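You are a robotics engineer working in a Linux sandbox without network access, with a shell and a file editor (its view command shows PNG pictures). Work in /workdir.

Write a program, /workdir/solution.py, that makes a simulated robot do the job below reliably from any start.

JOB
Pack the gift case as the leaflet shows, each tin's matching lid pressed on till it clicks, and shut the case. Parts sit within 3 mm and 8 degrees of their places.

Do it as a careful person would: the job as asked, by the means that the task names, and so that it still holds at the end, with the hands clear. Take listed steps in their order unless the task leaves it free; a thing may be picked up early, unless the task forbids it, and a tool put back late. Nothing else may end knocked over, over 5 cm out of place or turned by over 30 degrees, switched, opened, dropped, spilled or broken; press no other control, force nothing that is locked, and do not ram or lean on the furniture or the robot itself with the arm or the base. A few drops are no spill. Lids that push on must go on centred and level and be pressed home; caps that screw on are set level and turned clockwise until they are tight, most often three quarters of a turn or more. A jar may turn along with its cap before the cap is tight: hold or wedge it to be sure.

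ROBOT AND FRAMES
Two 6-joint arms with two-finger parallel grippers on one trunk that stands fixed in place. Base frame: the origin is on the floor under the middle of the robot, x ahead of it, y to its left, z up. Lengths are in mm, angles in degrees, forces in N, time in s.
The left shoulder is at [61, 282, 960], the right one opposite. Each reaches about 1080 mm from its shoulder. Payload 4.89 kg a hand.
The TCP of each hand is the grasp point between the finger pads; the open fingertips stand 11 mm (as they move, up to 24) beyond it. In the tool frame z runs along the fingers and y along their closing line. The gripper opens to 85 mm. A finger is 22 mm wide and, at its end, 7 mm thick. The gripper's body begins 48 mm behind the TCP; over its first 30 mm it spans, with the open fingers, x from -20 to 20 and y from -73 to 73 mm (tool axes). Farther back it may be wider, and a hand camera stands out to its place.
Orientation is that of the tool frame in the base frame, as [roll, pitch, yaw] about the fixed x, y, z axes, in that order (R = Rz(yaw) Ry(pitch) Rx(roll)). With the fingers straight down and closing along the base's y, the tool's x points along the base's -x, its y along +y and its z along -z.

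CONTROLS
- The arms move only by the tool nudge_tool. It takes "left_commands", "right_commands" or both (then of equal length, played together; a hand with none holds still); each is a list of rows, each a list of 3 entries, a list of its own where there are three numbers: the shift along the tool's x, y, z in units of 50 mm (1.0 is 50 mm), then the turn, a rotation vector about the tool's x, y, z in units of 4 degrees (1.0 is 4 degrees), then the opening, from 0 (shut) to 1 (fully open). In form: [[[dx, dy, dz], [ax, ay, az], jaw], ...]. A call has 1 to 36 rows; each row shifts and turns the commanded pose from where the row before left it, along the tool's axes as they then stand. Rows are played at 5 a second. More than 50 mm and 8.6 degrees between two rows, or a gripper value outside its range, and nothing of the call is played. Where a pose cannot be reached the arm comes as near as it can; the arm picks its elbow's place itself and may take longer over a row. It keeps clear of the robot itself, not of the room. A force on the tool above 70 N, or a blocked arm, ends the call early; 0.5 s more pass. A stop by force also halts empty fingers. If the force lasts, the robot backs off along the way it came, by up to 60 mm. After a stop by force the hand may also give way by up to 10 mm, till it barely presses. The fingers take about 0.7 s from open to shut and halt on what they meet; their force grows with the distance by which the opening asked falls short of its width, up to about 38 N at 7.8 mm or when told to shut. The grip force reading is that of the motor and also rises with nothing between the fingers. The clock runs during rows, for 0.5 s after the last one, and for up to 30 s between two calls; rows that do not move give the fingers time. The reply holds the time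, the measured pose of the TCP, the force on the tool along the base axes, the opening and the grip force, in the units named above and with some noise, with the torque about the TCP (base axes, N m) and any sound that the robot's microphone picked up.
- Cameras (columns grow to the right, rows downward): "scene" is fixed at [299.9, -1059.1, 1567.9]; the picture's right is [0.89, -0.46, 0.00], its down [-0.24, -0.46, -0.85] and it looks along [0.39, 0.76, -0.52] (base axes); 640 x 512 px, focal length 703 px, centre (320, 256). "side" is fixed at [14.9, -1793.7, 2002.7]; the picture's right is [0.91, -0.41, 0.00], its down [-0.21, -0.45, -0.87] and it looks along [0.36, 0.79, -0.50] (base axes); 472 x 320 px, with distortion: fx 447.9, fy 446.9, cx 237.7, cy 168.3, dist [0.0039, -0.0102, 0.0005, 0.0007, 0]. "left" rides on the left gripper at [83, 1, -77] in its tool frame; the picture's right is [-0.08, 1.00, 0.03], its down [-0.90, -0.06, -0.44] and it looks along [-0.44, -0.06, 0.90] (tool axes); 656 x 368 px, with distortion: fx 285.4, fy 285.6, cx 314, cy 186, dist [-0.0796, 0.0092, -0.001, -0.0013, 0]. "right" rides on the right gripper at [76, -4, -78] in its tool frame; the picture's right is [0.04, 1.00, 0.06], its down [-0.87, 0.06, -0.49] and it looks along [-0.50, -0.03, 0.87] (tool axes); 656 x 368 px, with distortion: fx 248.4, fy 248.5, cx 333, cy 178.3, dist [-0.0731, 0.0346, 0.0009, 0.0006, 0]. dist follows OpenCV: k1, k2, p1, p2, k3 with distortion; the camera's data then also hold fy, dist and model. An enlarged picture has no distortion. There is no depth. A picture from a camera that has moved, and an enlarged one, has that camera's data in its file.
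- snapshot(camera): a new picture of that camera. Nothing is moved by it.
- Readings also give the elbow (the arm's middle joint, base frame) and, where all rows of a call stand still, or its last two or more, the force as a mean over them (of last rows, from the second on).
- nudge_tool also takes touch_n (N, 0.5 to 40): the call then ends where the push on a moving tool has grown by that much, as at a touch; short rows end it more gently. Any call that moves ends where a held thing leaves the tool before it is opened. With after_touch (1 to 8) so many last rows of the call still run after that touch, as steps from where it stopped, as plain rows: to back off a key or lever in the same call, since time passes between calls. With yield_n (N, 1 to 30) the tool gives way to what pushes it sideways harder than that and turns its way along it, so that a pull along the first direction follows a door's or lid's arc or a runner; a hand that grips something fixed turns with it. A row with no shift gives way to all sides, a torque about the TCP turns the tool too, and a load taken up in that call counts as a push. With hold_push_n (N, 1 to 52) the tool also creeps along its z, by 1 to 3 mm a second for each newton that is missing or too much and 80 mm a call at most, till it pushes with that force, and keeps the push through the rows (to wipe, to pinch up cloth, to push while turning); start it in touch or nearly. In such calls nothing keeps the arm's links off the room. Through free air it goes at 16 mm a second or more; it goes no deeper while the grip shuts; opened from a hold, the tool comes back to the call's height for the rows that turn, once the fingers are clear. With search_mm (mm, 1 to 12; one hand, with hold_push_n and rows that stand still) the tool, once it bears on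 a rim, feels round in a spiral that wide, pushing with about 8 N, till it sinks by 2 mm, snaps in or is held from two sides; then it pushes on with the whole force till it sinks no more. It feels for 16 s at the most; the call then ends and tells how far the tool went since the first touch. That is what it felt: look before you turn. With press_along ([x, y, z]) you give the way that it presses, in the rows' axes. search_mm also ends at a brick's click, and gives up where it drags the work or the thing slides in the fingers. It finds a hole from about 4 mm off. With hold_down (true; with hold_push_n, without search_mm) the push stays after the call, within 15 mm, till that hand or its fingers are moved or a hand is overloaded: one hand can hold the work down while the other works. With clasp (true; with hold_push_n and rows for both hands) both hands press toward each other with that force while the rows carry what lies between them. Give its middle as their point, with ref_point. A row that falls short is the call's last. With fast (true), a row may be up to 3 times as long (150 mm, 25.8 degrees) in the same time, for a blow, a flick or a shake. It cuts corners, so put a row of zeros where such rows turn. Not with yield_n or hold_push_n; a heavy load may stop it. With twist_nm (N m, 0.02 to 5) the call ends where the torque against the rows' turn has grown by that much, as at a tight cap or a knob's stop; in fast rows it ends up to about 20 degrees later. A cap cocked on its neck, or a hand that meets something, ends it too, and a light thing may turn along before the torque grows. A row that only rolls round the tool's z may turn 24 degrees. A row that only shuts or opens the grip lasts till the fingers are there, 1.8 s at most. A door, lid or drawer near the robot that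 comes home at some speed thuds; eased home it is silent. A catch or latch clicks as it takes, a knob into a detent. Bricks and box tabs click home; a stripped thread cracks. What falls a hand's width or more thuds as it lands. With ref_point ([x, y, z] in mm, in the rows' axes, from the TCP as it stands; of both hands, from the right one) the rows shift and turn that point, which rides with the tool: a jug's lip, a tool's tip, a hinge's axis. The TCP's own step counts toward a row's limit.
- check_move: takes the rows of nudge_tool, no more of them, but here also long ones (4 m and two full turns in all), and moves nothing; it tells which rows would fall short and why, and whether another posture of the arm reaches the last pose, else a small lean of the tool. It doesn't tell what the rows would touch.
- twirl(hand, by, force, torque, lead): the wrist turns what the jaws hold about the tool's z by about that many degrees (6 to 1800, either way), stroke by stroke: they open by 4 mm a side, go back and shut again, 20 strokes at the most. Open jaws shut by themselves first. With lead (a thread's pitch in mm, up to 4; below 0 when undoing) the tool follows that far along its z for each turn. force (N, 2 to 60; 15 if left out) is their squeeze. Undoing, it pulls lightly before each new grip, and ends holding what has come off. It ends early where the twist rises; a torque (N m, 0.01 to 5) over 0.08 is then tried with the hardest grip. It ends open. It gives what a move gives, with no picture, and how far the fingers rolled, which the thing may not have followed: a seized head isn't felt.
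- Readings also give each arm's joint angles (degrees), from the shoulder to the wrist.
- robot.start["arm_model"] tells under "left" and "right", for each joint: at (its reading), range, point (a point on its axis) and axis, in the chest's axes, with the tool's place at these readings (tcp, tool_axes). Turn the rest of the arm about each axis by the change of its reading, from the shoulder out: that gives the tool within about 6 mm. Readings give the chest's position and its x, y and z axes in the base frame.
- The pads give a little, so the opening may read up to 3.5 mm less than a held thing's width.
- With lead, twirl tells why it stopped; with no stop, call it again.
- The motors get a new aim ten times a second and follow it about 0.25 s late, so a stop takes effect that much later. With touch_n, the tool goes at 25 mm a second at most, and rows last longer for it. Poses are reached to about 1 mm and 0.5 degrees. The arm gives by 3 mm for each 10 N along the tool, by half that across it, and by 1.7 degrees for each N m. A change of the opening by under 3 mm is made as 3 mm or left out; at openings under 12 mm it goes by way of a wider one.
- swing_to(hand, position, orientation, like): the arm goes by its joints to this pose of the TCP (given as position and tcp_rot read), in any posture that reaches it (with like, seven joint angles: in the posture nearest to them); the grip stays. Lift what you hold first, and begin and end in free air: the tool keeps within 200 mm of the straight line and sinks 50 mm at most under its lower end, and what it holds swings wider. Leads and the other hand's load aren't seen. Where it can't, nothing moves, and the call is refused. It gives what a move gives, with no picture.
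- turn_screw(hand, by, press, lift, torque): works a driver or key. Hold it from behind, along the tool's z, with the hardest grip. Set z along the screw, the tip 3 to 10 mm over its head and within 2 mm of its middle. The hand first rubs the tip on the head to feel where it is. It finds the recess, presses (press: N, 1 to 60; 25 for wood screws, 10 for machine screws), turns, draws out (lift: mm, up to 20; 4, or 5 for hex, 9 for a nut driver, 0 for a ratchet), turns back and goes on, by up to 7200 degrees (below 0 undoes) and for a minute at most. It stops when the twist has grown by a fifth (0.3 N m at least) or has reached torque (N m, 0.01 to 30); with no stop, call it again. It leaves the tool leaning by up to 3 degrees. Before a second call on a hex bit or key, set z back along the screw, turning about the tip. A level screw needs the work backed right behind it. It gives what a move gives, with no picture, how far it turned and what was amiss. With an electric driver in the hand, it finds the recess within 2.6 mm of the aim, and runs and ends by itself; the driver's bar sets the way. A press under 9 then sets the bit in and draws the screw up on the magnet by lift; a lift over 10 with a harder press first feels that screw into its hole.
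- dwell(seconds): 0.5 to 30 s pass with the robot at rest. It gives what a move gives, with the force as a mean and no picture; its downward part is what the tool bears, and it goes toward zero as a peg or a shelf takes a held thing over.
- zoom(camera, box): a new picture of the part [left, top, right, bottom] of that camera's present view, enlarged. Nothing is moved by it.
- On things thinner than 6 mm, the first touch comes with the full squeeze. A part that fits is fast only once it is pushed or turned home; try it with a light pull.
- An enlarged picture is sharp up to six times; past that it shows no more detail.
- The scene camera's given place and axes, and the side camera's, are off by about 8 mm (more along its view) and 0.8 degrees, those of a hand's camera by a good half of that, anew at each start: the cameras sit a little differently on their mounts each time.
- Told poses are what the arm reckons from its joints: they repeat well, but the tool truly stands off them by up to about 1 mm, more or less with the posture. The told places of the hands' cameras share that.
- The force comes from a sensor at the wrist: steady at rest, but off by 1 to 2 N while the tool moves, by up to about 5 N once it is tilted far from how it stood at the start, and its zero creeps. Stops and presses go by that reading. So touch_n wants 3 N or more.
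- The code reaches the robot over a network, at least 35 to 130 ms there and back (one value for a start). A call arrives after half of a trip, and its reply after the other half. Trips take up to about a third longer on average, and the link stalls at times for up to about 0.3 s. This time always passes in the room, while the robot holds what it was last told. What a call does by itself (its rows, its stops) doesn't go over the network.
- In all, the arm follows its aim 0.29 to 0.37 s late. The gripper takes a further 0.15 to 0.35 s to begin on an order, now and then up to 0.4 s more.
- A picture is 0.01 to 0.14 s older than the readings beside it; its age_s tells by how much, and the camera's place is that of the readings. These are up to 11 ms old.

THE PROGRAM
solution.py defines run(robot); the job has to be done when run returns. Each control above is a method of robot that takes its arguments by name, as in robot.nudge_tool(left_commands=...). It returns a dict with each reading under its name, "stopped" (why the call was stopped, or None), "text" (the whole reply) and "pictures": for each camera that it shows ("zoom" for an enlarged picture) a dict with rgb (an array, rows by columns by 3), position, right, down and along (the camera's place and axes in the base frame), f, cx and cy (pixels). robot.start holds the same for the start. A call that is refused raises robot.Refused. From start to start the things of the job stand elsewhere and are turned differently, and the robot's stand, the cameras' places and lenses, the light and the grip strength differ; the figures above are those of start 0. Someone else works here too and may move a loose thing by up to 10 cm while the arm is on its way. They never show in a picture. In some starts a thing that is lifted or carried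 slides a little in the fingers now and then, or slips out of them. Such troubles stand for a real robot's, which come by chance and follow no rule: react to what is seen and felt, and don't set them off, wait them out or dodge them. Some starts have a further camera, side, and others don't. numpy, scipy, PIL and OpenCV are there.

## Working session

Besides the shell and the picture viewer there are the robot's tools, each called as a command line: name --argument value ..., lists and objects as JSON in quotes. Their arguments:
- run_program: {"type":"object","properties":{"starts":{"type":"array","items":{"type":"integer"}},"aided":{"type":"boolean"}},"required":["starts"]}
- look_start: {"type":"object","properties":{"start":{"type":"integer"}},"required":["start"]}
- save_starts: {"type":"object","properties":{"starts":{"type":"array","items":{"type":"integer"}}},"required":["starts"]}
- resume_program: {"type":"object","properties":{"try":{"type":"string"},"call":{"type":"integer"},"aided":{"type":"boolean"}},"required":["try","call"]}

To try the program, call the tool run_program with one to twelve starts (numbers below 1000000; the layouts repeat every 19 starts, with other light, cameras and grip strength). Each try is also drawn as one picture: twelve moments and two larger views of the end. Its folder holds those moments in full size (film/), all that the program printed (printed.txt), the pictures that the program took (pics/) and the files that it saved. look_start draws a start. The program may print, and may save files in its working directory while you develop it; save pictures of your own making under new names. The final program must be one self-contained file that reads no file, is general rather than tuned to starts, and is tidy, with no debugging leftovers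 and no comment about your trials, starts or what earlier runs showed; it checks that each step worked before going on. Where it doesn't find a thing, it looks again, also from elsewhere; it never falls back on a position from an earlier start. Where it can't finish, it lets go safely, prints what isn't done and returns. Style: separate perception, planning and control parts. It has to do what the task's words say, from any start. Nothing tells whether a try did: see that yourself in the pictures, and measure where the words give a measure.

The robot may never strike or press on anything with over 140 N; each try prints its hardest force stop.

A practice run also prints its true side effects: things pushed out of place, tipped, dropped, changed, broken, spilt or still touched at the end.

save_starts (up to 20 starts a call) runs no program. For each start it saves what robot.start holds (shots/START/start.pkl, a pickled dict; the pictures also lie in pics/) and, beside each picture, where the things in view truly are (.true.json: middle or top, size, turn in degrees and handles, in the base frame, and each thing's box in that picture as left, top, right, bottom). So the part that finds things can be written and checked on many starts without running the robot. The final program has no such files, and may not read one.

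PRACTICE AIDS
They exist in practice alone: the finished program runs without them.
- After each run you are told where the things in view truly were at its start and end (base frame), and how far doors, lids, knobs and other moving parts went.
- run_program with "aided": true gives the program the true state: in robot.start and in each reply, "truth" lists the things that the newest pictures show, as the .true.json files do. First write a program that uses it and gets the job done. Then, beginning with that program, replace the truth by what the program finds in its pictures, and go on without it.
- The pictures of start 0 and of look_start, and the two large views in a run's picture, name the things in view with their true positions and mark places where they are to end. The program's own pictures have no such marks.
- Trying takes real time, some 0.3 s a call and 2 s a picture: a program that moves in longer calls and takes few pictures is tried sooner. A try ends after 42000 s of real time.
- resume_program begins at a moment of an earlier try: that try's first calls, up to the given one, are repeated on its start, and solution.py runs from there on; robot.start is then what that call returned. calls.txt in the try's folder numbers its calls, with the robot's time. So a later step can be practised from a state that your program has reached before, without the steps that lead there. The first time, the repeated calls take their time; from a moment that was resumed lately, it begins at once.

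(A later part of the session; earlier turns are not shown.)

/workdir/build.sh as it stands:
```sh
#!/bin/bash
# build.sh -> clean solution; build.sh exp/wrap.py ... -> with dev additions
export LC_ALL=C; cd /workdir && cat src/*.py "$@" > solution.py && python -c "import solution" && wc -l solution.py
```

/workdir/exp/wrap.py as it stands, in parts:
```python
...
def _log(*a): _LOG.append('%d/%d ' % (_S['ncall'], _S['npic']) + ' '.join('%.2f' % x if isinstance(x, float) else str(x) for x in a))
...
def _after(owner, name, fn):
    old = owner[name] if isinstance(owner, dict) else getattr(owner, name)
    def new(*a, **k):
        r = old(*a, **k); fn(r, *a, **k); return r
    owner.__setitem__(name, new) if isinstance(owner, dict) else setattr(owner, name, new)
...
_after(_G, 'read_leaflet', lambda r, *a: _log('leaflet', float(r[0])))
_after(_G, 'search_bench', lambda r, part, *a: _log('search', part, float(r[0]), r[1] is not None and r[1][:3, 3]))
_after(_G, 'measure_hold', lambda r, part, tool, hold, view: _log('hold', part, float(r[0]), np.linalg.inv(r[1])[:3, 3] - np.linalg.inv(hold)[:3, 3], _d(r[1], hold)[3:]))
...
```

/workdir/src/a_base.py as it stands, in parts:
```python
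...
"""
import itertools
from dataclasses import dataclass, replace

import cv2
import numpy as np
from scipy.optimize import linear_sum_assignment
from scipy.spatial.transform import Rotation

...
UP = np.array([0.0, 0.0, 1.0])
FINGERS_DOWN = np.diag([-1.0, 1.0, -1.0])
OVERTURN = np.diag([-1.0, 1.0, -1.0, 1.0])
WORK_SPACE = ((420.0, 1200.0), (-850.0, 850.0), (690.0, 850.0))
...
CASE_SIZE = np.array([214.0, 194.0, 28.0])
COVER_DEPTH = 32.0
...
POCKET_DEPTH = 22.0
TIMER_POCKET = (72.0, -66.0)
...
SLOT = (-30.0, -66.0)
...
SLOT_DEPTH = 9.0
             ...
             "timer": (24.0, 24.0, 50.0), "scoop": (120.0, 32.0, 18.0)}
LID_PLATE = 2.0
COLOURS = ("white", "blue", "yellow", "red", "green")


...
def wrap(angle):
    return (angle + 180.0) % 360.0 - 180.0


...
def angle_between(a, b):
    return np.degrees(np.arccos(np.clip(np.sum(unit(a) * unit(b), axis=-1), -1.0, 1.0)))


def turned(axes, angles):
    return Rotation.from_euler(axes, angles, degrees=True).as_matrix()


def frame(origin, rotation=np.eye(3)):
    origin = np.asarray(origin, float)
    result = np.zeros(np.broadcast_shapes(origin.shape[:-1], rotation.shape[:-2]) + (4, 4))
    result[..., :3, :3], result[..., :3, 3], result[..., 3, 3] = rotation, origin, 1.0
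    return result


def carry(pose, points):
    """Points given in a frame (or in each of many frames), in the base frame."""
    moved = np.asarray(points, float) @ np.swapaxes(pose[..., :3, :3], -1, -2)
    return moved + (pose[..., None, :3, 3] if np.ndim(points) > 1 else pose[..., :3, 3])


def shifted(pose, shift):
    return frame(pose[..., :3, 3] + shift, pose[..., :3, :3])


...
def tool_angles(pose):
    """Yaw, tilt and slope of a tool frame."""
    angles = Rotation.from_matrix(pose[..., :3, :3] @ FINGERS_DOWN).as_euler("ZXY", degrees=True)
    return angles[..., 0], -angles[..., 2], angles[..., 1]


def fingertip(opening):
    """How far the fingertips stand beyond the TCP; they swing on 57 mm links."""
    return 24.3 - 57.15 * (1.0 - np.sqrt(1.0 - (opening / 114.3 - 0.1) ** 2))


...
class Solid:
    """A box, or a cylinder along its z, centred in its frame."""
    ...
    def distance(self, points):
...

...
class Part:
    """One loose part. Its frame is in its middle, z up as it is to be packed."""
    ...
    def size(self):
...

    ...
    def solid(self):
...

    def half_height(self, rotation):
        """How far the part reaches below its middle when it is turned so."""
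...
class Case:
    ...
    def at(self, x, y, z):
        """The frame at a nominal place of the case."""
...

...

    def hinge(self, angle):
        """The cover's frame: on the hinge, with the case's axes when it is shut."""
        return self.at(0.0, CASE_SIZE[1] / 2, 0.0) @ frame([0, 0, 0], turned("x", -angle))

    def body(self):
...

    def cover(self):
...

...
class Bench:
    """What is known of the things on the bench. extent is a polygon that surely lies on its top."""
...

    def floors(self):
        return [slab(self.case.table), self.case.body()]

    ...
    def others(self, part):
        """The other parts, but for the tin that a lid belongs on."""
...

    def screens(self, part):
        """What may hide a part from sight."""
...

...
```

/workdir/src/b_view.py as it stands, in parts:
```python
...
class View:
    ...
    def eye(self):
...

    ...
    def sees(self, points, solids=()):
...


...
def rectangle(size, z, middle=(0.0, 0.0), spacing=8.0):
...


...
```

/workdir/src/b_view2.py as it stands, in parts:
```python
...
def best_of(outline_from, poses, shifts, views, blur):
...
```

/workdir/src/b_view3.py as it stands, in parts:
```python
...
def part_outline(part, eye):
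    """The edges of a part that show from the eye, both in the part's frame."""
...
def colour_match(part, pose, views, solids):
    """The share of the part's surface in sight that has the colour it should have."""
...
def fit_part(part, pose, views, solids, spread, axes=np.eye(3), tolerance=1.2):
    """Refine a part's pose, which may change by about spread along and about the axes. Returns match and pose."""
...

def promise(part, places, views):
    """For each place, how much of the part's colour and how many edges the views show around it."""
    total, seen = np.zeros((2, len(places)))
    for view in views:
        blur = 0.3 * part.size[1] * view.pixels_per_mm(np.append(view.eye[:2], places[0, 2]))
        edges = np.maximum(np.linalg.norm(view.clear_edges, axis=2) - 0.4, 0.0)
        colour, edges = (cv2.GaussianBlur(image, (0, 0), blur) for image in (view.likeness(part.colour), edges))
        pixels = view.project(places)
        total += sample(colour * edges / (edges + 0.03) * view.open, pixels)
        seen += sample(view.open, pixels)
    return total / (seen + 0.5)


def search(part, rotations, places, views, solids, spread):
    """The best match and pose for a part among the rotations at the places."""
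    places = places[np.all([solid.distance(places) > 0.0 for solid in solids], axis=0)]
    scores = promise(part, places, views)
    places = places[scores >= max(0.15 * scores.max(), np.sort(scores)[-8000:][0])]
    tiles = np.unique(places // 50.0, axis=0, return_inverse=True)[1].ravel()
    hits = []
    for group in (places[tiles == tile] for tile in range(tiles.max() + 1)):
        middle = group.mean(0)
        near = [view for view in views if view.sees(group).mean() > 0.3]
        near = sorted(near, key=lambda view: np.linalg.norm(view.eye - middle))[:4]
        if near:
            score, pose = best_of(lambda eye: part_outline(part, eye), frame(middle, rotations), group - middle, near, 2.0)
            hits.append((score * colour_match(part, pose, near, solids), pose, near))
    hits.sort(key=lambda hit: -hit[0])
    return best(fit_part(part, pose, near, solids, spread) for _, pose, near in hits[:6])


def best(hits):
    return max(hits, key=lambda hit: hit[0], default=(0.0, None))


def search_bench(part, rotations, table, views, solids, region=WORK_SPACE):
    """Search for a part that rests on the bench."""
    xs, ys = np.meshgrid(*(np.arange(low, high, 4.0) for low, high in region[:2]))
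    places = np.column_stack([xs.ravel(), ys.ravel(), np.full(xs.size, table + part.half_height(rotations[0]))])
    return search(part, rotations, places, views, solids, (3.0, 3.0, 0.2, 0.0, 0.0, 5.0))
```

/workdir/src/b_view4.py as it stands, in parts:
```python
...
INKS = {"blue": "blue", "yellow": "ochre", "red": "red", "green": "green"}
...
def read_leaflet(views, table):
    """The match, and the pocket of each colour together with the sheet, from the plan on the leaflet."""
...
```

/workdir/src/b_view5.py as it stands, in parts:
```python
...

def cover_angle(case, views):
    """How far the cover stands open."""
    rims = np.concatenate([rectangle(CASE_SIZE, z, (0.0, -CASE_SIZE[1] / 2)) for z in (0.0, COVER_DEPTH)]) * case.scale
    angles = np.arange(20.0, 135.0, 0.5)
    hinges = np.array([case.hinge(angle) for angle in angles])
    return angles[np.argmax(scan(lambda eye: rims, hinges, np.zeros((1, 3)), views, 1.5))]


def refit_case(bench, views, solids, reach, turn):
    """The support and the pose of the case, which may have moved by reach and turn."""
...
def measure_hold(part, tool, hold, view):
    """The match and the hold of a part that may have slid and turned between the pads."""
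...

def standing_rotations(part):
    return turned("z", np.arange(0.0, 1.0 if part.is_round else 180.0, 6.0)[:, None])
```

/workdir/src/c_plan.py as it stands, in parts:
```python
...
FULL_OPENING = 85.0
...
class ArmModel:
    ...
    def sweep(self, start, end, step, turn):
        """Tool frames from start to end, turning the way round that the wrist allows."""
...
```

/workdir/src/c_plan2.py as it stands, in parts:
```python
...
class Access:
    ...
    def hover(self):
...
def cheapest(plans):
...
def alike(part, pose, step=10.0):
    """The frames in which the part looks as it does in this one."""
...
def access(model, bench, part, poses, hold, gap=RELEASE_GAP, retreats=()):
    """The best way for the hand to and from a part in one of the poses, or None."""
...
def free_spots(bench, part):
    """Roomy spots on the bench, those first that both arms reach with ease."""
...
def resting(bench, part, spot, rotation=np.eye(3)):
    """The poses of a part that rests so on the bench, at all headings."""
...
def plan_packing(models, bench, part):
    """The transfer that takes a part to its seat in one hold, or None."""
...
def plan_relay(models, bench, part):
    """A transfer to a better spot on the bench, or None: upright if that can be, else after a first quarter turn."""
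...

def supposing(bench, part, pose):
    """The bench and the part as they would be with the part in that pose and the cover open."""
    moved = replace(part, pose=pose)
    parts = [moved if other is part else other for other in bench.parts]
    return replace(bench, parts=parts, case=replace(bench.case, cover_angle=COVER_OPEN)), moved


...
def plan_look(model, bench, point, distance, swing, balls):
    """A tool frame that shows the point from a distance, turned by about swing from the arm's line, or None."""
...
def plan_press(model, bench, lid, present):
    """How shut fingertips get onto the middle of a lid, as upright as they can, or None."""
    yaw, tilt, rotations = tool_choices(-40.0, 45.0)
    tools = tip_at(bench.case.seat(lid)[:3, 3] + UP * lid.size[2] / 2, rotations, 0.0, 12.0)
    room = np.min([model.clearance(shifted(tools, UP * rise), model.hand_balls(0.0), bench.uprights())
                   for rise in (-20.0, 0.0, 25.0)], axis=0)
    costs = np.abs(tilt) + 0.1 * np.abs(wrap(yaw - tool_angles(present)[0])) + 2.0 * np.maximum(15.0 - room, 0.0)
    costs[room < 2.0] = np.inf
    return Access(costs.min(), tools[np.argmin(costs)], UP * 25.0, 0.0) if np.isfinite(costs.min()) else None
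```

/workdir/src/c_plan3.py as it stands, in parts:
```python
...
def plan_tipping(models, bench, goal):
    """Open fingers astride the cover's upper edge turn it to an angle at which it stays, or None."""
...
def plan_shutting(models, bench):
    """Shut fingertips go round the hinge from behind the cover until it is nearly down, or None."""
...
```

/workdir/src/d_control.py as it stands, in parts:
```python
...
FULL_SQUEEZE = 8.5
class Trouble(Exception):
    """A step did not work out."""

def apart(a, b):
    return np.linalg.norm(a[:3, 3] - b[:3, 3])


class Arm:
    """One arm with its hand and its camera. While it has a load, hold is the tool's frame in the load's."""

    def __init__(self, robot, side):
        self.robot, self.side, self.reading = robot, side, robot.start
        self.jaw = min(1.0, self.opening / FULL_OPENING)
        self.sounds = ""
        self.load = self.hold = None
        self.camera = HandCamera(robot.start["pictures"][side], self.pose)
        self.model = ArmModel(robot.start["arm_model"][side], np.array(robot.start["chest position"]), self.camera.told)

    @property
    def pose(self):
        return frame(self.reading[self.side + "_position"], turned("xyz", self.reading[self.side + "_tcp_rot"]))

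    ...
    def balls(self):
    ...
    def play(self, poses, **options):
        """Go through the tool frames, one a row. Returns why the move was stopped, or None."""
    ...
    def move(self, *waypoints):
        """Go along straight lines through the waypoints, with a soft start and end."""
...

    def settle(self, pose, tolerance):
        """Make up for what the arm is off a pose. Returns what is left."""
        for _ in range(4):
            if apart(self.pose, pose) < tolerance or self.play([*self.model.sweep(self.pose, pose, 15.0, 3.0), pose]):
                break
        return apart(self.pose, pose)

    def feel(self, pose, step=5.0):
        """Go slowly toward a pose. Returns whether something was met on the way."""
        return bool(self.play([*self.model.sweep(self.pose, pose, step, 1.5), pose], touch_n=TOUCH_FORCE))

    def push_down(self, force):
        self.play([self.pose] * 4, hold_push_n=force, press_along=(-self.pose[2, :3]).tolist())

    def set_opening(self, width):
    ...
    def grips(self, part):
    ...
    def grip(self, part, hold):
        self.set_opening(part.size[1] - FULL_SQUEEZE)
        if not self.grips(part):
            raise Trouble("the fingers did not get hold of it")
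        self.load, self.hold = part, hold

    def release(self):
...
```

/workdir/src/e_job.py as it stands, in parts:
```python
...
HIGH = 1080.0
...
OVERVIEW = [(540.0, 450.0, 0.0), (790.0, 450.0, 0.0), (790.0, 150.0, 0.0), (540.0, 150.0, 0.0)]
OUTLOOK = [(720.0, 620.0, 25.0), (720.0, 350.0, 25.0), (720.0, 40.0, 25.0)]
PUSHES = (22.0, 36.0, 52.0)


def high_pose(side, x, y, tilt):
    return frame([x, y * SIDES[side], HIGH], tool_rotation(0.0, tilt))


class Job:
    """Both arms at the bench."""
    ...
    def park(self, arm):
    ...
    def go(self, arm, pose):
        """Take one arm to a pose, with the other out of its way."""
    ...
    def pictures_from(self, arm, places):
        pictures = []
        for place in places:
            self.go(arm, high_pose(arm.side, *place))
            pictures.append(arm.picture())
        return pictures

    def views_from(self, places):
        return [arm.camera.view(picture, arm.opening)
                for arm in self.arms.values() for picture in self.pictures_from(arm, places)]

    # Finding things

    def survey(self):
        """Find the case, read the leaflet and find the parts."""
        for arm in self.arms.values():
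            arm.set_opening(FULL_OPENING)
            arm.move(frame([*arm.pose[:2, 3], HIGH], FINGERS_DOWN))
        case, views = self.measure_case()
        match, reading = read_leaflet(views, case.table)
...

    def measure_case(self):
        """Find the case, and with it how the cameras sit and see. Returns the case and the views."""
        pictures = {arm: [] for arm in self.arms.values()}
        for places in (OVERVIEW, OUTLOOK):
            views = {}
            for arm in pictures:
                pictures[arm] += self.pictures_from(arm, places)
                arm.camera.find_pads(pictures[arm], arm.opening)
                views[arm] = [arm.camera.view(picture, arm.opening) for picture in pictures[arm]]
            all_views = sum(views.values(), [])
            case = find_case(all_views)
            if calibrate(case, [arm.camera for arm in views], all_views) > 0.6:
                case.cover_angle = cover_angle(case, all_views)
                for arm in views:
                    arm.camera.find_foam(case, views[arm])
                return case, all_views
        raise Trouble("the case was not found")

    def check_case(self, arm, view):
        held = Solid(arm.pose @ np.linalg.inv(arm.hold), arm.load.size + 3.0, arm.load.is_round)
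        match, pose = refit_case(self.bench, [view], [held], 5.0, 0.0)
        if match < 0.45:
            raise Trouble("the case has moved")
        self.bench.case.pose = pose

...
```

```bash
cd /workdir && python - <<'EOF'
s=open('src/b_view3.py').read()
s=s[:s.index("def search(part")]
s=s.replace("def promise(part",'''def best(hits):
    return max(hits, key=lambda hit: hit[0], default=(0.0, None))


def promise(part''')
s+='''def search(part, rotations, places, views, solids, spread):
    """The best match and pose for a part among the rotations at the places."""
    places = places[np.all([solid.distance(places) > 0.0 for solid in solids], axis=0)]
    scores = promise(part, places, views)
    likeliest = np.argsort(-scores)[:min(8000, 1200000 // len(rotations))]
    places = places[likeliest[scores[likeliest] > 0.15 * scores.max(initial=0.0)]]
    hits = []
    for tile in np.unique(places[:, :2] // 50.0, axis=0):
        group = places[np.all(places[:, :2] // 50.0 == tile, axis=1)]
        middle = group.mean(0)
        near = [view for view in views if view.sees(group).mean() > 0.3]
        near = sorted(near, key=lambda view: np.linalg.norm(view.eye - middle))[:4]
        if near:
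            score, pose = best_of(lambda eye: part_outline(part, eye), frame(middle, rotations), group - middle, near, 2.0)
            hits.append((score * colour_match(part, pose, near, solids), pose, near))
    hits.sort(key=lambda hit: -hit[0])
    return best(fit_part(part, pose @ flip, near, solids, spread)
                for _, pose, near in hits[:5] for flip in (np.eye(4), OVERTURN))


def places_in(region, heights, step):
    axes = [np.arange(low, high, step) for low, high in region[:2]]
    return np.stack(np.meshgrid(*axes, heights, indexing="ij"), -1).reshape(-1, 3)


def search_bench(part, rest, table, views, solids, region):
    """Search for a part that rests so on the bench, or the other way up."""
    headings = np.arange(0.0, 1.0 if part.is_round and rest[2, 2] > 0.5 else 180.0, 6.0)
    places = places_in(region, [table + part.half_height(rest)], 4.0)
    return search(part, turned("z", headings[:, None]) @ rest, places, views, solids, RESTING)


def search_anyhow(part, bench, views, solids, region):
    """Search for a part that lies in any way in the case or on other things."""
    if part.is_round:
        angles = [(0.0, lean, heading) for lean in range(0, 91, 15)
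                  for heading in np.linspace(0.0, 360.0, 1 + round(23 * np.sin(np.radians(lean))), endpoint=False)]
    else:
        angles = list(itertools.product((0, -60, 60, 180), range(-24, 25, 8), range(0, 180, 6)))
    step = 4.0 if part.is_round else 6.0
    places = places_in(region, np.arange(bench.case.table + 8.0, bench.skyline + part.size[1] / 2 + step, step), step)
    props = [bench.case.body(), *bench.others(part)]
    places = places[np.any([solid.distance(places) < 0.5 * part.size.max() + 10.0 for solid in props], axis=0)]
    return search(part, turned("xyz", angles), places, views, solids, ANYHOW)


def locate(part, bench, views, ruled_out=(), region=WORK_SPACE):
    """The best match and pose for a part, however it lies; the likelier ways count for more."""
    solids = [*bench.screens(part), *ruled_out]
    match, pose = search_bench(part, np.eye(3), bench.case.table, views, solids, region)
    if part.is_round:
        lying = search_bench(part, turned("y", 90.0), bench.case.table, views, solids, region)
        match, pose = best([(match, pose), lying])
    if match < CERTAIN:
        free_match, free_pose = search_anyhow(part, bench, views, solids, region)
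        if free_match > 1.15 * match:
            return free_match, free_pose
    return match, pose


'''
s='''# The match from which a part counts as still there, as found in a search, and as found beyond doubt.
PRESENT, FOUND, CERTAIN = 0.3, 0.36, 0.55
# How far a part's pose may be off along and about the base's axes.
RESTING = (3.0, 3.0, 0.2, 0.0, 0.0, 5.0)
ANYHOW = (2.0, 2.0, 2.0, 8.0, 8.0, 8.0)
'''+s
open('src/b_view3.py','w').write(s)

s=open('src/b_view5.py').read()
s=s[s.index("def cover_angle"):s.index("def standing_rotations")]
open('src/b_view5.py','w').write(s)

s=open('src/a_base.py').read()
s=s.replace('''    def hinge(self, angle):''','''    def seats(self, part):
        """Whether a part is where it belongs."""
        seat = self.seat(part)
        askew = 0.0 if part.is_round else abs(90.0 - angle_between(part.pose[:3, 0], seat[:3, 1]))
        return apart(part.pose, seat) < 3.0 and max(askew, angle_between(part.pose[:3, 2], UP)) < 6.0

    def hinge(self, angle):''')
s=s.replace('''def shifted(pose, shift):''','''def apart(a, b):
    return np.linalg.norm(a[:3, 3] - b[:3, 3])


def shifted(pose, shift):''')
s=s.replace('''    def floors(self):''','''    def move_case(self, pose):
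        self.case.pose = pose
        for part in self.parts:
            if part.packed:
                part.pose = self.case.seat(part)

    def floors(self):''')
open('src/a_base.py','w').write(s)

s=open('src/d_control.py').read()
s=s.replace('''def apart(a, b):
    return np.linalg.norm(a[:3, 3] - b[:3, 3])


''','')
a=s.index("    def settle"); b=s.index("    def feel")
s=s[:a]+'''    def settle(self, pose, tolerance):
        """Make up for what the arm is off a pose, less the half millimetre that sticking joints overshoot."""
        for _ in range(3):
            miss = self.pose[:3, 3] - pose[:3, 3]
            aim = shifted(pose, 0.5 * miss / max(np.linalg.norm(miss), 1.0))
            if np.linalg.norm(miss) < tolerance or self.play([*self.model.sweep(self.pose, aim, 15.0, 3.0), aim]):
                break
        return apart(self.pose, pose)

'''+s[b:]
s=s.replace('''        self.set_opening(part.size[1] - FULL_SQUEEZE)
        if not self.grips(part):
''','''        opened = self.opening
        self.set_opening(part.size[1] - FULL_SQUEEZE)
        if not self.grips(part):
            self.set_opening(opened)
''')
s=s.replace('''        self.load = self.hold = None
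''','''        self.load = self.hold = self.way_out = None
''')
s=s.replace('''    """One arm with its hand and its camera. While it has a load, hold is the tool's frame in the load's."""
''','''    """One arm with its hand and its camera.

    While it has a load, hold is the tool's frame in the load's. While it is
    down among the things, way_out is the pose in free air that it came from.
    """
''')
s=s.replace('''        """Go slowly toward a pose. Returns whether something was met on the way."""
''','''        """Go slowly toward a pose. Returns whether something was met on the way."""
        self.way_out = self.pose if self.way_out is None else self.way_out
''')
s=s.replace('''    def push_down(self''','''    def back_out(self, way=None):
        """Go back into free air, by the shift if one is given."""
        goal, self.way_out = self.way_out if way is None else shifted(self.pose, way), None
        if goal is not None:
            self.way_out = goal
            self.move(goal)
            self.way_out = None

    def push_down(self''')
s=s.replace('''        goal, self.way_out = self.way_out if way is None else shifted(self.pose, way), None
        if goal is not None:
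            self.way_out = goal
            self.move(goal)
            self.way_out = None
''','''        if way is not None:
            self.way_out = shifted(self.pose, way)
        if self.way_out is not None:
            self.move(self.way_out)
        self.way_out = None
''')
open('src/d_control.py','w').write(s)

s=open('src/e_job.py').read()
a=s.index("    # Finding things"); 
head=s[:a].replace('''PUSHES = (22.0, 36.0, 52.0)
''','''FAR_LOOK, CLOSE_LOOK = 320.0, 215.0
PUSHES = (22.0, 36.0, 52.0)
# The angles to which the cover is tipped: nearly at its stop, and balanced over its hinge.
COVER_WIDE, COVER_UPRIGHT = 107.0, 78.0
MOST_STEPS = 16
''')
mc=s[s.index("    def measure_case"):s.index("    def check_case")]
s=head+'''    def views_of(self, point, distance):
        """Two views of a point, by the arm that has a load or else by the nearer one."""
        for arm in sorted(self.arms.values(), key=lambda arm: (not arm.load, np.linalg.norm(point - arm.model.base))):
            if not arm.load:
                arm.set_opening(FULL_OPENING)
            views = []
            for swing in (-45.0, 45.0):
                pose = plan_look(arm.model, self.bench, point, distance, swing, arm.balls())
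                if pose is not None:
                    self.go(arm, pose)
                    views.append(arm.look())
            if views:
                return views
        return []

    # Finding things

    def survey(self):
        """Find the case, read the leaflet and find the parts, which are listed in the leaflet's order of steps."""
        for arm in self.arms.values():
            arm.move(frame([*arm.pose[:2, 3], HIGH], FINGERS_DOWN))
        case, views = self.measure_case()
        match, reading = read_leaflet(views, case.table)
        if match < 0.6:
            views += self.views_from(OUTLOOK)
            match, reading = read_leaflet(views, case.table)
        if match < 0.3:
            raise Trouble("the leaflet could not be read")
        pockets, sheet = reading
        parts = [Part(kind, colour, case.scale, pockets[colour]) for kind in ("tin", "lid") for colour in COLOURS]
        parts += [Part("scoop", "wooden", case.scale, SLOT), Part("timer", "wooden", case.scale, TIMER_POCKET),
                  Part("infuser", "steel", case.scale, pockets["steel"])]
        bench = self.bench = Bench(case, sheet, parts)
        for part in sorted(parts, key=lambda part: (part.colour == "white", part.colour not in INKS)):
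            match, pose = search_bench(part, np.eye(3), case.table, views, bench.screens(part), WORK_SPACE)
            part.pose = pose if match > FOUND else None
        for part in parts:
            if part.pose is None or part.pose[2, 2] < 0.0:
                self.find(part, views)
        corners = carry(case.pose, rectangle(CASE_SIZE * case.scale, 0.0)[:, 0])
        places = np.vstack([corners, *(part.pose[:3, 3] for part in parts if part.pose is not None)])
        bench.extent = cv2.convexHull(places[:, :2].astype(np.float32))

'''+mc+'''    def find(self, part, views=None):
        """Look for a part where it last was, then all over; every find is checked from close by."""
        last, part.pose = part.pose, None
        looks = [lambda: self.views_of(last[:3, 3], FAR_LOOK)] * (last is not None)
        looks += [lambda: views or self.views_from(OVERVIEW), lambda: self.views_from(OUTLOOK),
                  lambda: self.views_of(self.bench.case.at(0.0, 0.75 * CASE_SIZE[1], 0.0)[:3, 3], FAR_LOOK)]
        for look in looks:
            wide, ruled_out = look(), []
            while wide and len(ruled_out) < 2:
                match, pose = locate(part, self.bench, wide, ruled_out)
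                if match < 0.5 * FOUND:
                    break
                ruled_out.append(Solid(pose, part.size, part.is_round))
                close = self.views_of(pose[:3, 3], CLOSE_LOOK) or wide
                match, pose = locate(part, self.bench, close, region=pose[:2, 3:] + [-30.0, 30.0])
                if match > FOUND:
                    part.pose = pose
                    return

    def check_part(self, arm, part):
        """See that a part is where it is thought to be, and note just where."""
        match, pose = fit_part(part, part.pose, [arm.look()], self.bench.screens(part), RESTING)
        if match < PRESENT:
            raise Trouble("it is not where it should be")
        part.pose = pose

    def check_case(self, view, solids):
        """Note just where the case is; it is looked for if the view does not show it in its place."""
        match, pose = refit_case(self.bench, [view], solids, 5.0, 0.0)
        if match < 0.5:
            views = self.views_of(self.bench.case.pose[:3, 3], FAR_LOOK)
            match, pose = refit_case(self.bench, views or [view], [], 130.0, 40.0)
        if match < 0.4:
            raise Trouble("the case is not to be seen")
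        self.bench.move_case(pose)

    # Handling things

    def take(self, part, plan):
        arm, pick = self.arms[plan.side], plan.pick
        grasp = np.linalg.inv(part.pose) @ pick.tool
        arm.set_opening(pick.opening)
        self.go(arm, pick.hover)
        self.check_part(arm, part)
        tool = part.pose @ grasp
        arm.settle(shifted(tool, pick.way), 1.5)
        arm.feel(tool)
        self.check_part(arm, part)
        if apart(arm.pose, part.pose @ grasp) > 3.5:
            raise Trouble("the fingers did not come down round it")
        held = np.linalg.inv(plan.hold)
        held[::2, 3] = (np.linalg.inv(arm.pose) @ part.pose)[::2, 3]
        arm.grip(part, np.linalg.inv(held))
        arm.back_out(pick.way)

    def set_down(self, arm, target, in_case):
        """Carry the load over its target, line it up by sight, lower it until it rests and let go."""
        bench, part = self.bench, arm.load
        depth = {"lid": 10.0, "scoop": SLOT_DEPTH}.get(part.kind, POCKET_DEPTH) * part.scale * in_case
        for _ in range(6):
            place = access(arm.model, bench, part, alike(part, target), arm.hold)
            if not place:
                break
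            self.go(arm, place.hover)
            within, view = np.linalg.inv(bench.case.pose) @ place.tool @ np.linalg.inv(arm.hold), arm.look()
            match, hold = measure_hold(part, arm.pose, arm.hold, view)
            if match < PRESENT:
                raise Trouble("it hangs askew in the fingers")
            arm.hold = hold
            if in_case:
                self.check_case(view, [Solid(arm.pose @ np.linalg.inv(hold), part.size + 3.0, part.is_round)])
            tool = bench.case.pose @ within @ hold
            if apart(shifted(tool, place.way), arm.pose) > 5.0 or angle_between(tool[:3, 2], arm.pose[:3, 2]) > 4.0:
                continue
            if arm.insert(tool, depth):
                arm.release()
            arm.back_out(UP * (place.hover[2, 3] - arm.pose[2, 3]))
            if not arm.load:
                part.pose = shifted(bench.case.pose @ within, UP * LID_PLAY * (in_case and part.kind == "lid"))
                return self.check_part(arm, part)
        raise Trouble("it does not go into its place")

    def withdraw(self):
        """After a mishap: set down what is held and take the hands up into free air."""
        for arm in self.arms.values():
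            with noting("Backing out"):
                arm.back_out()
            for spot in free_spots(self.bench, arm.load) if arm.load else []:
                place = arm.load and plan_rest(arm.model, self.bench, arm.load, arm.hold, spot)
                if place:
                    with noting("Setting down"):
                        self.set_down(arm, place.tool @ np.linalg.inv(arm.hold), False)
            with noting("Letting go"):
                if arm.load:
                    arm.feel(shifted(arm.pose, UP * (self.bench.case.table - arm.pose[2, 3])))
                    arm.release()
                arm.back_out()

    def press_home(self, lid):
        presses = {arm: plan_press(arm.model, self.bench, lid, arm.pose) for arm in self.arms.values()}
        press = cheapest(presses.values())
        if not press:
            raise Trouble("it is out of reach")
        arm = next(arm for arm in presses if presses[arm] is press)
        arm.set_opening(0.0)
        self.go(arm, press.hover)
        if not arm.feel(shifted(press.tool, -6.0 * UP), 3.0):
            raise Trouble("the fingers did not meet it")
        for force in PUSHES:
            if not self.heard("snap"):
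                arm.push_down(force)
        arm.back_out()

    def heard(self, sound):
        return any(sound in arm.sounds for arm in self.arms.values())

    def swing_cover(self, swing, opening):
        if not swing:
            raise Trouble("the cover is out of reach")
        arm = self.arms[swing.side]
        arm.set_opening(opening)
        self.go(arm, swing.tools[0])
        if arm.feel(swing.tools[1]):
            raise Trouble("the fingers met something on their way to the cover")
        arm.way_out = None
        arm.play(list(swing.tools[2:]))
        return arm

    def tip_cover(self, angle):
        arm = self.swing_cover(plan_tipping(self.models, self.bench, angle), FULL_OPENING)
        self.bench.case.cover_angle = angle
        arm.back_out(-50.0 * arm.pose[:3, 2])
        self.bench.case.cover_angle = cover_angle(self.bench.case, [arm.look()])

    # The steps of the job

    def advance(self, part):
        """Move a part once: to its seat if one hold does that, else to a better spot on the bench."""
        if self.bench.case.cover_angle < COVER_WIDE - 8.0:
            self.tip_cover(COVER_WIDE)
        packing = plan_packing(self.models, self.bench, part)
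        plan = packing or plan_relay(self.models, self.bench, part)
        if not plan and self.bench.case.cover().distance(part.pose[:3, 3]) < 150.0:
            self.tip_cover(COVER_UPRIGHT)
            plan = plan_relay(self.models, self.bench, part)
        if not plan:
            raise Trouble("no hand can get at it")
        self.take(part, plan)
        self.set_down(self.arms[plan.side], plan.target, bool(packing))

    def pack(self, part):
        """Bring a part to its seat, and press it home if it is a lid. After a mishap it is looked for anew."""
        for arm in self.arms.values():
            arm.sounds = ""
        in_doubt = part.pose is None
        for _ in range(MOST_STEPS):
            with noting(f"The {part}"):
                if in_doubt:
                    self.withdraw()
                    self.find(part)
                if part.pose is None:
                    return
                in_doubt = True
                if self.bench.case.seats(part):
                    if part.kind == "lid":
                        self.press_home(part)
                    part.packed = part.kind != "lid" or self.heard("snap")
                if part.packed:
                    return
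                self.advance(part)
                in_doubt = False
        self.withdraw()

    def shut(self):
        """Lead the cover down and press it until its catch takes."""
        case = self.bench.case
        swing = plan_shutting(self.models, self.bench)
        if not swing:
            self.tip_cover(COVER_UPRIGHT)
            swing = plan_shutting(self.models, self.bench)
        arm = self.swing_cover(swing, 0.0)
        arm.feel(shifted(arm.pose, -40.0 * UP), 3.0)
        for force in PUSHES:
            if not self.heard("click"):
                arm.push_down(force)
        tip = carry(arm.pose, [0.0, 0.0, fingertip(0.0)])
        self.is_shut = self.heard("click") and tip[2] < case.top + COVER_DEPTH * case.scale + 10.0
        case.cover_angle = 0.0
        arm.back_out(80.0 * UP)

    def do(self):
        self.survey()
        for part in self.bench.parts:
            if part.kind != "lid" or any(tin.packed and tin.pocket == part.pocket for tin in self.bench.parts):
                self.pack(part)
        if all(part.packed for part in self.bench.parts):
            self.shut()

    def undone(self):
        parts = [f"the {part} is not packed" for part in self.bench.parts if not part.packed] if self.bench else ["nothing is packed"]
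        return parts + ["the case is not shut"] * (not self.is_shut)


def run(robot):
    job = Job(robot)
    with noting("The job"):
        job.do()
    job.withdraw()
    for arm in job.arms.values():
        with noting("Parking"):
            job.park(arm)
    print("Not done: " + "; ".join(job.undone()) + "." if job.undone() else "The case is packed and shut.")
'''
s=s.replace('''def high_pose(side''','''@contextmanager
def noting(subject):
    """Tell of trouble and go on."""
    try:
        yield
    except Trouble as trouble:
        print(f"{subject}: {trouble}.")


def high_pose(side''')
s=s.replace('''        pictures = []
        for place in places:
''','''        pictures = []
        arm.set_opening(FULL_OPENING)
        for place in places:
''')
open('src/e_job.py','w').write(s)

s=open('src/a_base.py').read()
s=s.replace("import itertools\n","import itertools\nfrom contextlib import contextmanager\n").replace("from scipy.optimize import linear_sum_assignment\n","")
s=s.replace("LID_PLATE = 2.0\n","LID_PLATE = 2.0\nLID_PLAY = 1.5\n")
open('src/a_base.py','w').write(s)

s=open('src/c_plan2.py').read()
s=s.replace('''def supposing(''','''def plan_rest(model, bench, part, hold, spot):
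    """How a held part is set down at a spot, upright if the hold allows, or None."""
    for lean in (0.0, 90.0, -90.0, 180.0) if part.is_round else (0.0, 180.0):
        place = access(model, bench, part, resting(bench, part, spot, turned("y", lean)), hold)
        if place:
            return place
    return None


def supposing(''')
s=s.replace('''    costs = np.abs(tilt) + 0.1 * np.abs(wrap(yaw - tool_angles(present)[0])) + 2.0 * np.maximum(15.0 - room, 0.0)
''','''    costs = (np.abs(tilt) + 0.1 * np.abs(wrap(yaw - tool_angles(present)[0])) + 0.02 * apart(present, tools[0])
             + 2.0 * np.maximum(15.0 - room, 0.0))
''')
open('src/c_plan2.py','w').write(s)

s=open('exp/wrap.py').read()
s=s.replace("_after(_G, 'search_bench', lambda r, part, *a: _log('search', part, float(r[0]), r[1] is not None and r[1][:3, 3]))",
"""for _n in ('search_bench', 'search_anyhow'): _after(_G, _n, lambda r, part, *a, n=_n: _log(n, part, float(r[0]), r[1] is not None and r[1][:3, 3], r[1] is not None and r[1][:3, 2]))""")
open('exp/wrap.py','w').write(s)
EOF
./build.sh exp/wrap.py
```

```text
1771 solution.py
```

run_program --starts '[9,2,3,12]' --aided true

```text
start 9: the program crashed; ended at 191 s after 73 calls; force stops 0; side effects: gift tin white is still touched; picture: runs/012_start9/film.png
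truly, at the start (base frame, mm): gift case middle [833.0, 53.0, 744.0], turned 86.0 degrees; gift tin middle [791.0, 319.0, 752.0], turned 179.0 degrees; gift tin middle [720.0, 351.0, 752.0], turned -125.0 degrees; gift tin middle [726.0, 256.0, 752.0], turned 178.0 degrees; gift tin middle [974.0, 222.0, 752.0], turned 67.0 degrees; gift tin middle [872.0, 254.0, 752.0], turned 42.0 degrees; tea infuser middle [949.0, 421.0, 751.0], turned -179.0 degrees; sand timer middle [914.0, 314.0, 754.0], turned 151.0 degrees; bamboo scoop middle [914.0, -264.0, 739.0], turned -105.0 degrees; gift tin lid middle [651.0, -133.0, 736.0], turned 156.0 degrees; gift tin lid middle [914.0, -161.0, 736.0], turned -38.0 degrees; gift tin lid middle [736.0, -261.0, 736.0], turned 130.0 degrees; gift tin lid middle [619.0, -398.0, 736.0], turned 124.0 degrees; gift tin lid middle [754.0, -361.0, 736.0], turned 118.0 degrees; gift case lid middle [686.0, 64.0, 835.0], turned to 110.0 degrees (shut 0.0, open 110.0)
truly, at the end (base frame, mm): gift case middle [833.0, 53.0, 744.0], turned 86.0 degrees; gift tin middle [791.0, 319.0, 752.0], turned 179.0 degrees; gift tin middle [720.0, 351.0, 752.0], turned -125.0 degrees; gift tin middle [726.0, 256.0, 752.0], turned 178.0 degrees; gift tin middle [974.0, 222.0, 752.0], turned 67.0 degrees; gift tin middle [769.0, -139.0, 814.0], turned -46.0 degrees; tea infuser middle [949.0, 421.0, 751.0], turned -179.0 degrees; sand timer middle [914.0, 314.0, 754.0], turned 151.0 degrees; bamboo scoop middle [914.0, -264.0, 739.0], turned -105.0 degrees; gift tin lid middle [651.0, -133.0, 736.0], turned 156.0 degrees; gift tin lid middle [914.0, -161.0, 736.0], turned -38.0 degrees; gift tin lid middle [736.0, -261.0, 736.0], turned 130.0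 degrees; gift tin lid middle [619.0, -398.0, 736.0], turned 124.0 degrees; gift tin lid middle [754.0, -361.0, 736.0], turned 118.0 degrees; gift case lid middle [686.0, 64.0, 835.0], turned to 110.0 degrees (shut 0.0, open 110.0); leaflet middle [1108.0, -395.0, 857.0], turned -102.0 degrees
truly, parts that move: gift case lid turns from 0 (shut) to 110 (open) degrees: 110 at the start, 110 to 110 on the way, 110 at the end
calls 73 pics 31 real 201 cpu 36
Traceback (most recent call last):
  File "solution.py", line 1768, in run
    try: _run(_Robot(robot))
         ~~~~^^^^^^^^^^^^^^^
  File "solution.py", line 1714, in run
    job.do()
    ~~~~~~^^
  File "solution.py", line 1702, in do
    self.pack(part)
    ~~~~~~~~~^^^^^^
  File "solution.py", line 1677, in pack
    self.advance(part)
    ~~~~~~~~~~~~^^^^^^
  File "solution.py", line 1656, in advance
    self.set_down(self.arms[plan.side], plan.target, bool(packing))
    ~~~~~~~~~~~~~^^^^^^^^^^^^^^^^^^^^^^^^^^^^^^^^^^^^^^^^^^^^^^^^^^
  File "solution.py", line 1582, in set_down
    if arm.insert(tool, depth):
       ^^^^^^^^^^
AttributeError: 'Arm' object has no attribute 'insert'

start 2: the program crashed; ended at 208 s after 79 calls; force stops 0; side effects: gift tin white is still touched; picture: runs/012_start2/film.png
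truly, at the start (base frame, mm): gift case middle [783.0, 77.0, 746.0], turned -96.0 degrees; gift tin middle [812.0, 453.0, 754.0], turned 12.0 degrees; gift tin middle [847.0, 224.0, 754.0], turned 172.0 degrees; gift tin middle [634.0, 414.0, 754.0], turned -112.0 degrees; gift tin middle [996.0, 308.0, 754.0], turned -172.0 degrees; gift tin middle [944.0, 175.0, 754.0], turned -87.0 degrees; tea infuser middle [641.0, 233.0, 753.0], turned -42.0 degrees; sand timer middle [738.0, 293.0, 756.0], turned -51.0 degrees; bamboo scoop middle [865.0, -86.0, 741.0], turned 159.0 degrees; gift tin lid middle [733.0, -304.0, 738.0], turned 71.0 degrees; gift tin lid middle [825.0, -437.0, 738.0], turned 103.0 degrees; gift tin lid middle [907.0, -251.0, 738.0], turned -113.0 degrees; gift tin lid middle [780.0, -136.0, 738.0], turned -76.0 degrees; gift tin lid middle [674.0, -68.0, 738.0], turned -45.0 degrees
truly, at the end (base frame, mm): gift case middle [783.0, 77.0, 746.0], turned -96.0 degrees; gift tin middle [812.0, 453.0, 754.0], turned 12.0 degrees; gift tin middle [847.0, 224.0, 754.0], turned 172.0 degrees; gift tin middle [634.0, 414.0, 754.0], turned -112.0 degrees; gift tin middle [996.0, 308.0, 754.0], turned -172.0 degrees; gift tin middle [804.0, -236.0, 817.0], turned -91.0 degrees; tea infuser middle [641.0, 233.0, 753.0], turned -42.0 degrees; sand timer middle [738.0, 293.0, 756.0], turned -51.0 degrees; bamboo scoop middle [865.0, -86.0, 741.0], turned 159.0 degrees; gift tin lid middle [733.0, -304.0, 738.0], turned 71.0 degrees; gift tin lid middle [825.0, -437.0, 738.0], turned 103.0 degrees; gift tin lid middle [907.0, -251.0, 738.0], turned -113.0 degrees; gift tin lid middle [780.0, -136.0, 738.0], turned -76.0 degrees; gift tin lid middle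 [674.0, -68.0, 738.0], turned -45.0 degrees; gift case lid middle [928.0, 62.0, 837.0], turned to 110.0 degrees (shut 0.0, open 110.0); leaflet middle [1145.0, -134.0, 860.0], turned -79.0 degrees
truly, parts that move: gift case lid turns from 0 (shut) to 110 (open) degrees: 110 at the start, 110 to 110 on the way, 110 at the end
calls 79 pics 34 real 231 cpu 47
Traceback (most recent call last):
  File "solution.py", line 1768, in run
    try: _run(_Robot(robot))
         ~~~~^^^^^^^^^^^^^^^
  File "solution.py", line 1714, in run
    job.do()
    ~~~~~~^^
  File "solution.py", line 1702, in do
    self.pack(part)
    ~~~~~~~~~^^^^^^
  File "solution.py", line 1677, in pack
    self.advance(part)
    ~~~~~~~~~~~~^^^^^^
  File "solution.py", line 1656, in advance
    self.set_down(self.arms[plan.side], plan.target, bool(packing))
    ~~~~~~~~~~~~~^^^^^^^^^^^^^^^^^^^^^^^^^^^^^^^^^^^^^^^^^^^^^^^^^^
  File "solution.py", line 1582, in set_down
    if arm.insert(tool, depth):
       ^^^^^^^^^^
AttributeError: 'Arm' object has no attribute 'insert'

start 3: the program crashed; ended at 99 s after 38 calls; force stops 0; side effects: none; picture: runs/012_start3/film.png
truly, at the start (base frame, mm): gift case middle [794.0, 146.0, 748.0], turned -101.0 degrees; gift tin middle [756.0, 476.0, 757.0], turned -146.0 degrees; gift tin middle [827.0, 480.0, 757.0], turned -110.0 degrees; gift tin middle [675.0, 436.0, 757.0], turned 106.0 degrees; gift tin middle [969.0, 295.0, 757.0], turned -74.0 degrees; gift tin middle [644.0, 342.0, 757.0], turned -50.0 degrees; tea infuser middle [875.0, 413.0, 756.0], turned -162.0 degrees; sand timer middle [815.0, 319.0, 759.0], turned -51.0 degrees; bamboo scoop middle [981.0, -106.0, 743.0], turned 129.0 degrees; gift tin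 lid middle [792.0, -188.0, 740.0], turned -33.0 degrees; gift tin lid middle [874.0, -97.0, 740.0], turned -175.0 degrees; gift tin lid middle [906.0, -169.0, 740.0], turned 180.0 degrees; gift tin lid middle [688.0, -58.0, 740.0], turned -94.0 degrees; gift tin lid middle [794.0, -63.0, 740.0], turned -126.0 degrees; gift case lid middle [948.0, 115.0, 846.0], turned to 110.0 degrees (shut 0.0, open 110.0)
truly, at the end (base frame, mm): gift case middle [794.0, 146.0, 748.0], turned -101.0 degrees; gift tin middle [756.0, 476.0, 757.0], turned -146.0 degrees; gift tin middle [827.0, 480.0, 757.0], turned -110.0 degrees; gift tin middle [675.0, 436.0, 757.0], turned 106.0 degrees; gift tin middle [969.0, 295.0, 757.0], turned -74.0 degrees; gift tin middle [644.0, 342.0, 757.0], turned -50.0 degrees; tea infuser middle [875.0, 413.0, 756.0], turned -162.0 degrees; sand timer middle [815.0, 319.0, 759.0], turned -51.0 degrees; bamboo scoop middle [981.0, -106.0, 743.0], turned 129.0 degrees; gift tin lid middle [792.0, -188.0, 740.0], turned -33.0 degrees; gift tin lid middle [874.0, -97.0, 740.0], turned -175.0 degrees; gift tin lid middle [906.0, -169.0, 740.0], turned 180.0 degrees; gift tin lid middle [688.0, -58.0, 740.0], turned -94.0 degrees; gift tin lid middle [794.0, -63.0, 740.0], turned -126.0 degrees; gift case lid middle [948.0, 115.0, 846.0], turned to 110.0 degrees (shut 0.0, open 110.0)
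truly, parts that move: gift case lid turns from 0 (shut) to 110 (open) degrees: 110 at the start, 110 to 110 on the way, 110 at the end
calls 38 pics 16 real 122 cpu 29
Traceback (most recent call last):
  File "solution.py", line 1768, in run
    try: _run(_Robot(robot))
         ~~~~^^^^^^^^^^^^^^^
  File "solution.py", line 1714, in run
    job.do()
    ~~~~~~^^
  File "solution.py", line 1699, in do
    self.survey()
    ~~~~~~~~~~~^^
  File "solution.py", line 1485, in survey
    self.find(part, views)
    ~~~~~~~~~^^^^^^^^^^^^^
  File "solution.py", line 1522, in find
    match, pose = locate(part, self.bench, close, region=pose[:2, 3:] + [-30.0, 30.0])
                  ~~~~~~^^^^^^^^^^^^^^^^^^^^^^^^^^^^^^^^^^^^^^^^^^^^^^^^^^^^^^^^^^^^^^
  File "solution.py", line 760, in locate
    free_match, free_pose = search_anyhow(part, bench, views, solids, region)
                            ~~~~~~~~~~~~~^^^^^^^^^^^^^^^^^^^^^^^^^^^^^^^^^^^^
  File "solution.py", line 1733, in new
    r = old(*a, **k); fn(r, *a, **k); return r
  File "solution.py", line 749, in search_anyhow
    return search(part, turned("xyz", angles), places, views, solids, ANYHOW)
  File "solution.py", line 709, in search
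    scores = promise(part, places, views)
  File "solution.py", line 697, in promise
    blur = 0.3 * part.size[1] * view.pixels_per_mm(np.append(view.eye[:2], places[0, 2]))
                                                                           ~~~~~~^^^^^^
IndexError: index 0 is out of bounds for axis 0 with size 0

start 12: the program crashed; ended at 75 s after 29 calls; force stops 0; side effects: none; picture: runs/012_start12/film.png
truly, at the start (base frame, mm): gift case middle [761.0, -220.0, 755.0], turned 155.0 degrees; gift tin middle [1006.0, -255.0, 763.0], turned 83.0 degrees; gift tin middle [873.0, 62.0, 763.0], turned 56.0 degrees; gift tin middle [759.0, 161.0, 763.0], turned 90.0 degrees; gift tin middle [818.0, -63.0, 763.0], turned 149.0 degrees; gift tin middle [1012.0, 6.0, 763.0], turned 7.0 degrees; tea infuser middle [649.0, -109.0, 763.0], turned 51.0 degrees; sand timer middle [713.0, -31.0, 765.0], turned -174.0 degrees; bamboo scoop middle [690.0, -457.0, 751.0], turned -140.0 degrees; gift tin lid middle [630.0, -303.0, 748.0], turned 87.0 degrees; gift tin lid middle [876.0, -490.0, 748.0], turned 68.0 degrees; gift tin lid middle [541.0, -600.0, 748.0], turned -6.0 degrees; gift tin lid middle [697.0, -553.0, 748.0], turned 10.0 degrees; gift tin lid middle [899.0, -361.0, 748.0], turned 82.0 degrees; gift case lid middle [701.0, -350.0, 844.0], turned to 110.0 degrees (shut 0.0, open 110.0)
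truly, at the end (base frame, mm): gift case middle [761.0, -220.0, 755.0], turned 155.0 degrees; gift tin middle [1006.0, -255.0, 763.0], turned 83.0 degrees; gift tin middle [873.0, 62.0, 763.0], turned 56.0 degrees; gift tin middle [759.0, 161.0, 763.0], turned 90.0 degrees; gift tin middle [818.0, -63.0, 763.0], turned 149.0 degrees; gift tin middle [1012.0, 6.0, 763.0], turned 7.0 degrees; tea infuser middle [649.0, -109.0, 763.0], turned 51.0 degrees; sand timer middle [713.0, -31.0, 765.0], turned -174.0 degrees; bamboo scoop middle [690.0, -457.0, 751.0], turned -140.0 degrees; gift tin lid middle [630.0, -303.0, 748.0], turned 87.0 degrees; gift tin lid middle [876.0, -490.0, 748.0], turned 68.0 degrees; gift tin lid middle [541.0, -600.0, 748.0], turned -6.0 degrees; gift tin lid middle [697.0, -553.0, 748.0], turned 10.0 degrees; gift tin lid middle [899.0, -361.0, 748.0], turned 82.0 degrees; gift case lid middle [701.0, -350.0, 844.0], turned to 110.0 degrees (shut 0.0, open 110.0)
truly, parts that move: gift case lid turns from 0 (shut) to 110 (open) degrees: 110 at the start, 110 to 110 on the way, 110 at the end
calls 29 pics 12 real 102 cpu 27
Traceback (most recent call last):
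  File "solution.py", line 1768, in run
    try: _run(_Robot(robot))
         ~~~~^^^^^^^^^^^^^^^
  File "solution.py", line 1714, in run
    job.do()
    ~~~~~~^^
  File "solution.py", line 1699, in do
    self.survey()
    ~~~~~~~~~~~^^
  File "solution.py", line 1485, in survey
    self.find(part, views)
    ~~~~~~~~~^^^^^^^^^^^^^
  File "solution.py", line 1522, in find
    match, pose = locate(part, self.bench, close, region=pose[:2, 3:] + [-30.0, 30.0])
                  ~~~~~~^^^^^^^^^^^^^^^^^^^^^^^^^^^^^^^^^^^^^^^^^^^^^^^^^^^^^^^^^^^^^^
  File "solution.py", line 760, in locate
    free_match, free_pose = search_anyhow(part, bench, views, solids, region)
                            ~~~~~~~~~~~~~^^^^^^^^^^^^^^^^^^^^^^^^^^^^^^^^^^^^
  File "solution.py", line 1733, in new
    r = old(*a, **k); fn(r, *a, **k); return r
  File "solution.py", line 749, in search_anyhow
    return search(part, turned("xyz", angles), places, views, solids, ANYHOW)
  File "solution.py", line 709, in search
    scores = promise(part, places, views)
  File "solution.py", line 697, in promise
    blur = 0.3 * part.size[1] * view.pixels_per_mm(np.append(view.eye[:2], places[0, 2]))
                                                                           ~~~~~~^^^^^^
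IndexError: index 0 is out of bounds for axis 0 with size 0
```

```bash
cd /workdir && grep -v '^[0-9/]*     ' runs/012_start9/log.txt | cut -c1-110 | head -60
```

```text
20/8 calibrate 0.83 [833.8  53.1 756.8] 0.95
20/8 cover 110.00
20/8 leaflet 0.96
20/8 search_bench blue tin 0.62 [975.4 222.  752.1] [0. 0. 1.]
20/8 search_bench yellow tin 0.64 [726.8 255.7 752.1] [0. 0. 1.]
20/8 search_bench red tin 0.62 [720.6 351.  752. ] [0. 0. 1.]
20/8 search_bench green tin 0.58 [792.3 319.  751.9] [0. 0. 1.]
20/8 search_bench blue lid 0.83 [ 619.6 -397.7  735.9] [ 0.  0. -1.]
20/8 search_bench yellow lid 0.67 [ 736.5 -260.9  735.8] [ 0.  0. -1.]
20/8 search_bench red lid 0.76 [ 915.3 -161.7  736. ] [0. 0. 1.]
20/8 search_bench green lid 0.70 [ 651.4 -132.9  735.9] [ 0.  0. -1.]
20/8 search_bench wooden scoop 0.45 [ 912.2 -263.6  738.8] [0. 0. 1.]
20/8 search_bench wooden timer 0.53 [914.4 313.7 753.7] [0. 0. 1.]
20/8 search_bench steel infuser 0.54 [949.7 421.4 751.1] [0. 0. 1.]
20/8 search_bench white tin 0.65 [872.6 254.1 752.1] [ 0.  0. -1.]
20/8 search_bench white lid 0.72 [ 754.3 -360.5  735.8] [ 0.  0. -1.]
25/10 search_bench white tin 0.65 [872.3 254.6 752. ] [ 0.  0. -1.]
25/10 search_bench white tin 0.32 [859.5 550.  752. ] [ 1.  -0.1  0. ]
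29/12 search_bench white tin 0.66 [872.  254.9 752. ] [ 0.  0. -1.]
29/12 search_bench white tin 0.26 [870.8 255.6 752. ] [-1.   0.1  0. ]
34/14 search_bench white lid 0.76 [ 754.3 -360.9  735.9] [ 0.  0. -1.]
34/14 search_bench white lid 0.38 [1040.5 -442.   754.5] [0.2 1.  0. ]
38/16 search_bench white lid 0.66 [ 754.2 -360.8  736. ] [0. 0. 1.]
38/16 search_bench white lid 0.16 [ 729.8 -354.1  754.5] [0.9 0.3 0. ]
42/18 search_bench blue lid 0.70 [ 619.4 -397.8  735.9] [ 0.  0. -1.]
42/18 search_bench blue lid 0.04 [ 586.6 -393.7  754.5] [0.9 0.5 0. ]
46/20 search_bench blue lid 0.69 [ 619.4 -398.   736. ] [0. 0. 1.]
46/20 search_bench blue lid 0.05 [ 634.5 -403.4  754.5] [-0.6  0.8  0. ]
50/22 search_bench yellow lid 0.52 [ 736.7 -261.2  735.9] [0. 0. 1.]
50/22 search_bench yellow lid 0.28 [ 679.7 -782.4  754.5] [-0.1 -1.  -0. ]
50/22 search_anyhow yellow lid 0.21 [ 900.1 -234.   746.8] [ 0.8 -0.2  0.5]
54/24 search_bench yellow lid 0.59 [ 736.4 -260.9  736. ] [0. 0. 1.]
54/24 search_bench yellow lid 0.10 [ 717.7 -242.7  754.5] [-1.   0.2  0. ]
58/26 search_bench green lid 0.69 [ 651.1 -132.9  735.9] [0. 0. 1.]
58/26 search_bench green lid 0.07 [ 647.8 -109.5  754.5] [-0.2 -1.  -0. ]
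62/28 search_bench green lid 0.68 [ 651.2 -133.   736. ] [0. 0. 1.]
62/28 search_bench green lid 0.09 [ 665.6 -137.8  754.5] [-0.8  0.6  0. ]
62/28 TAKE white tin left [872.  254.9 752. ] [-0.2 30.   0. ] way [ 0.   0.  60.3] to [ 770. -140.  752.] cos
66/29 seen check_part white tin 0.55 [ 0.7 -0.2  0.1] [0. 0. 0.]
69/30 seen check_part white tin 0.54 [ 1.7 -0.4  0.1] [0.  0.  0.1]
73/31 hold white tin 0.55 [ 2.5  0.  -2.6] [-0.   1.9  0. ]
```

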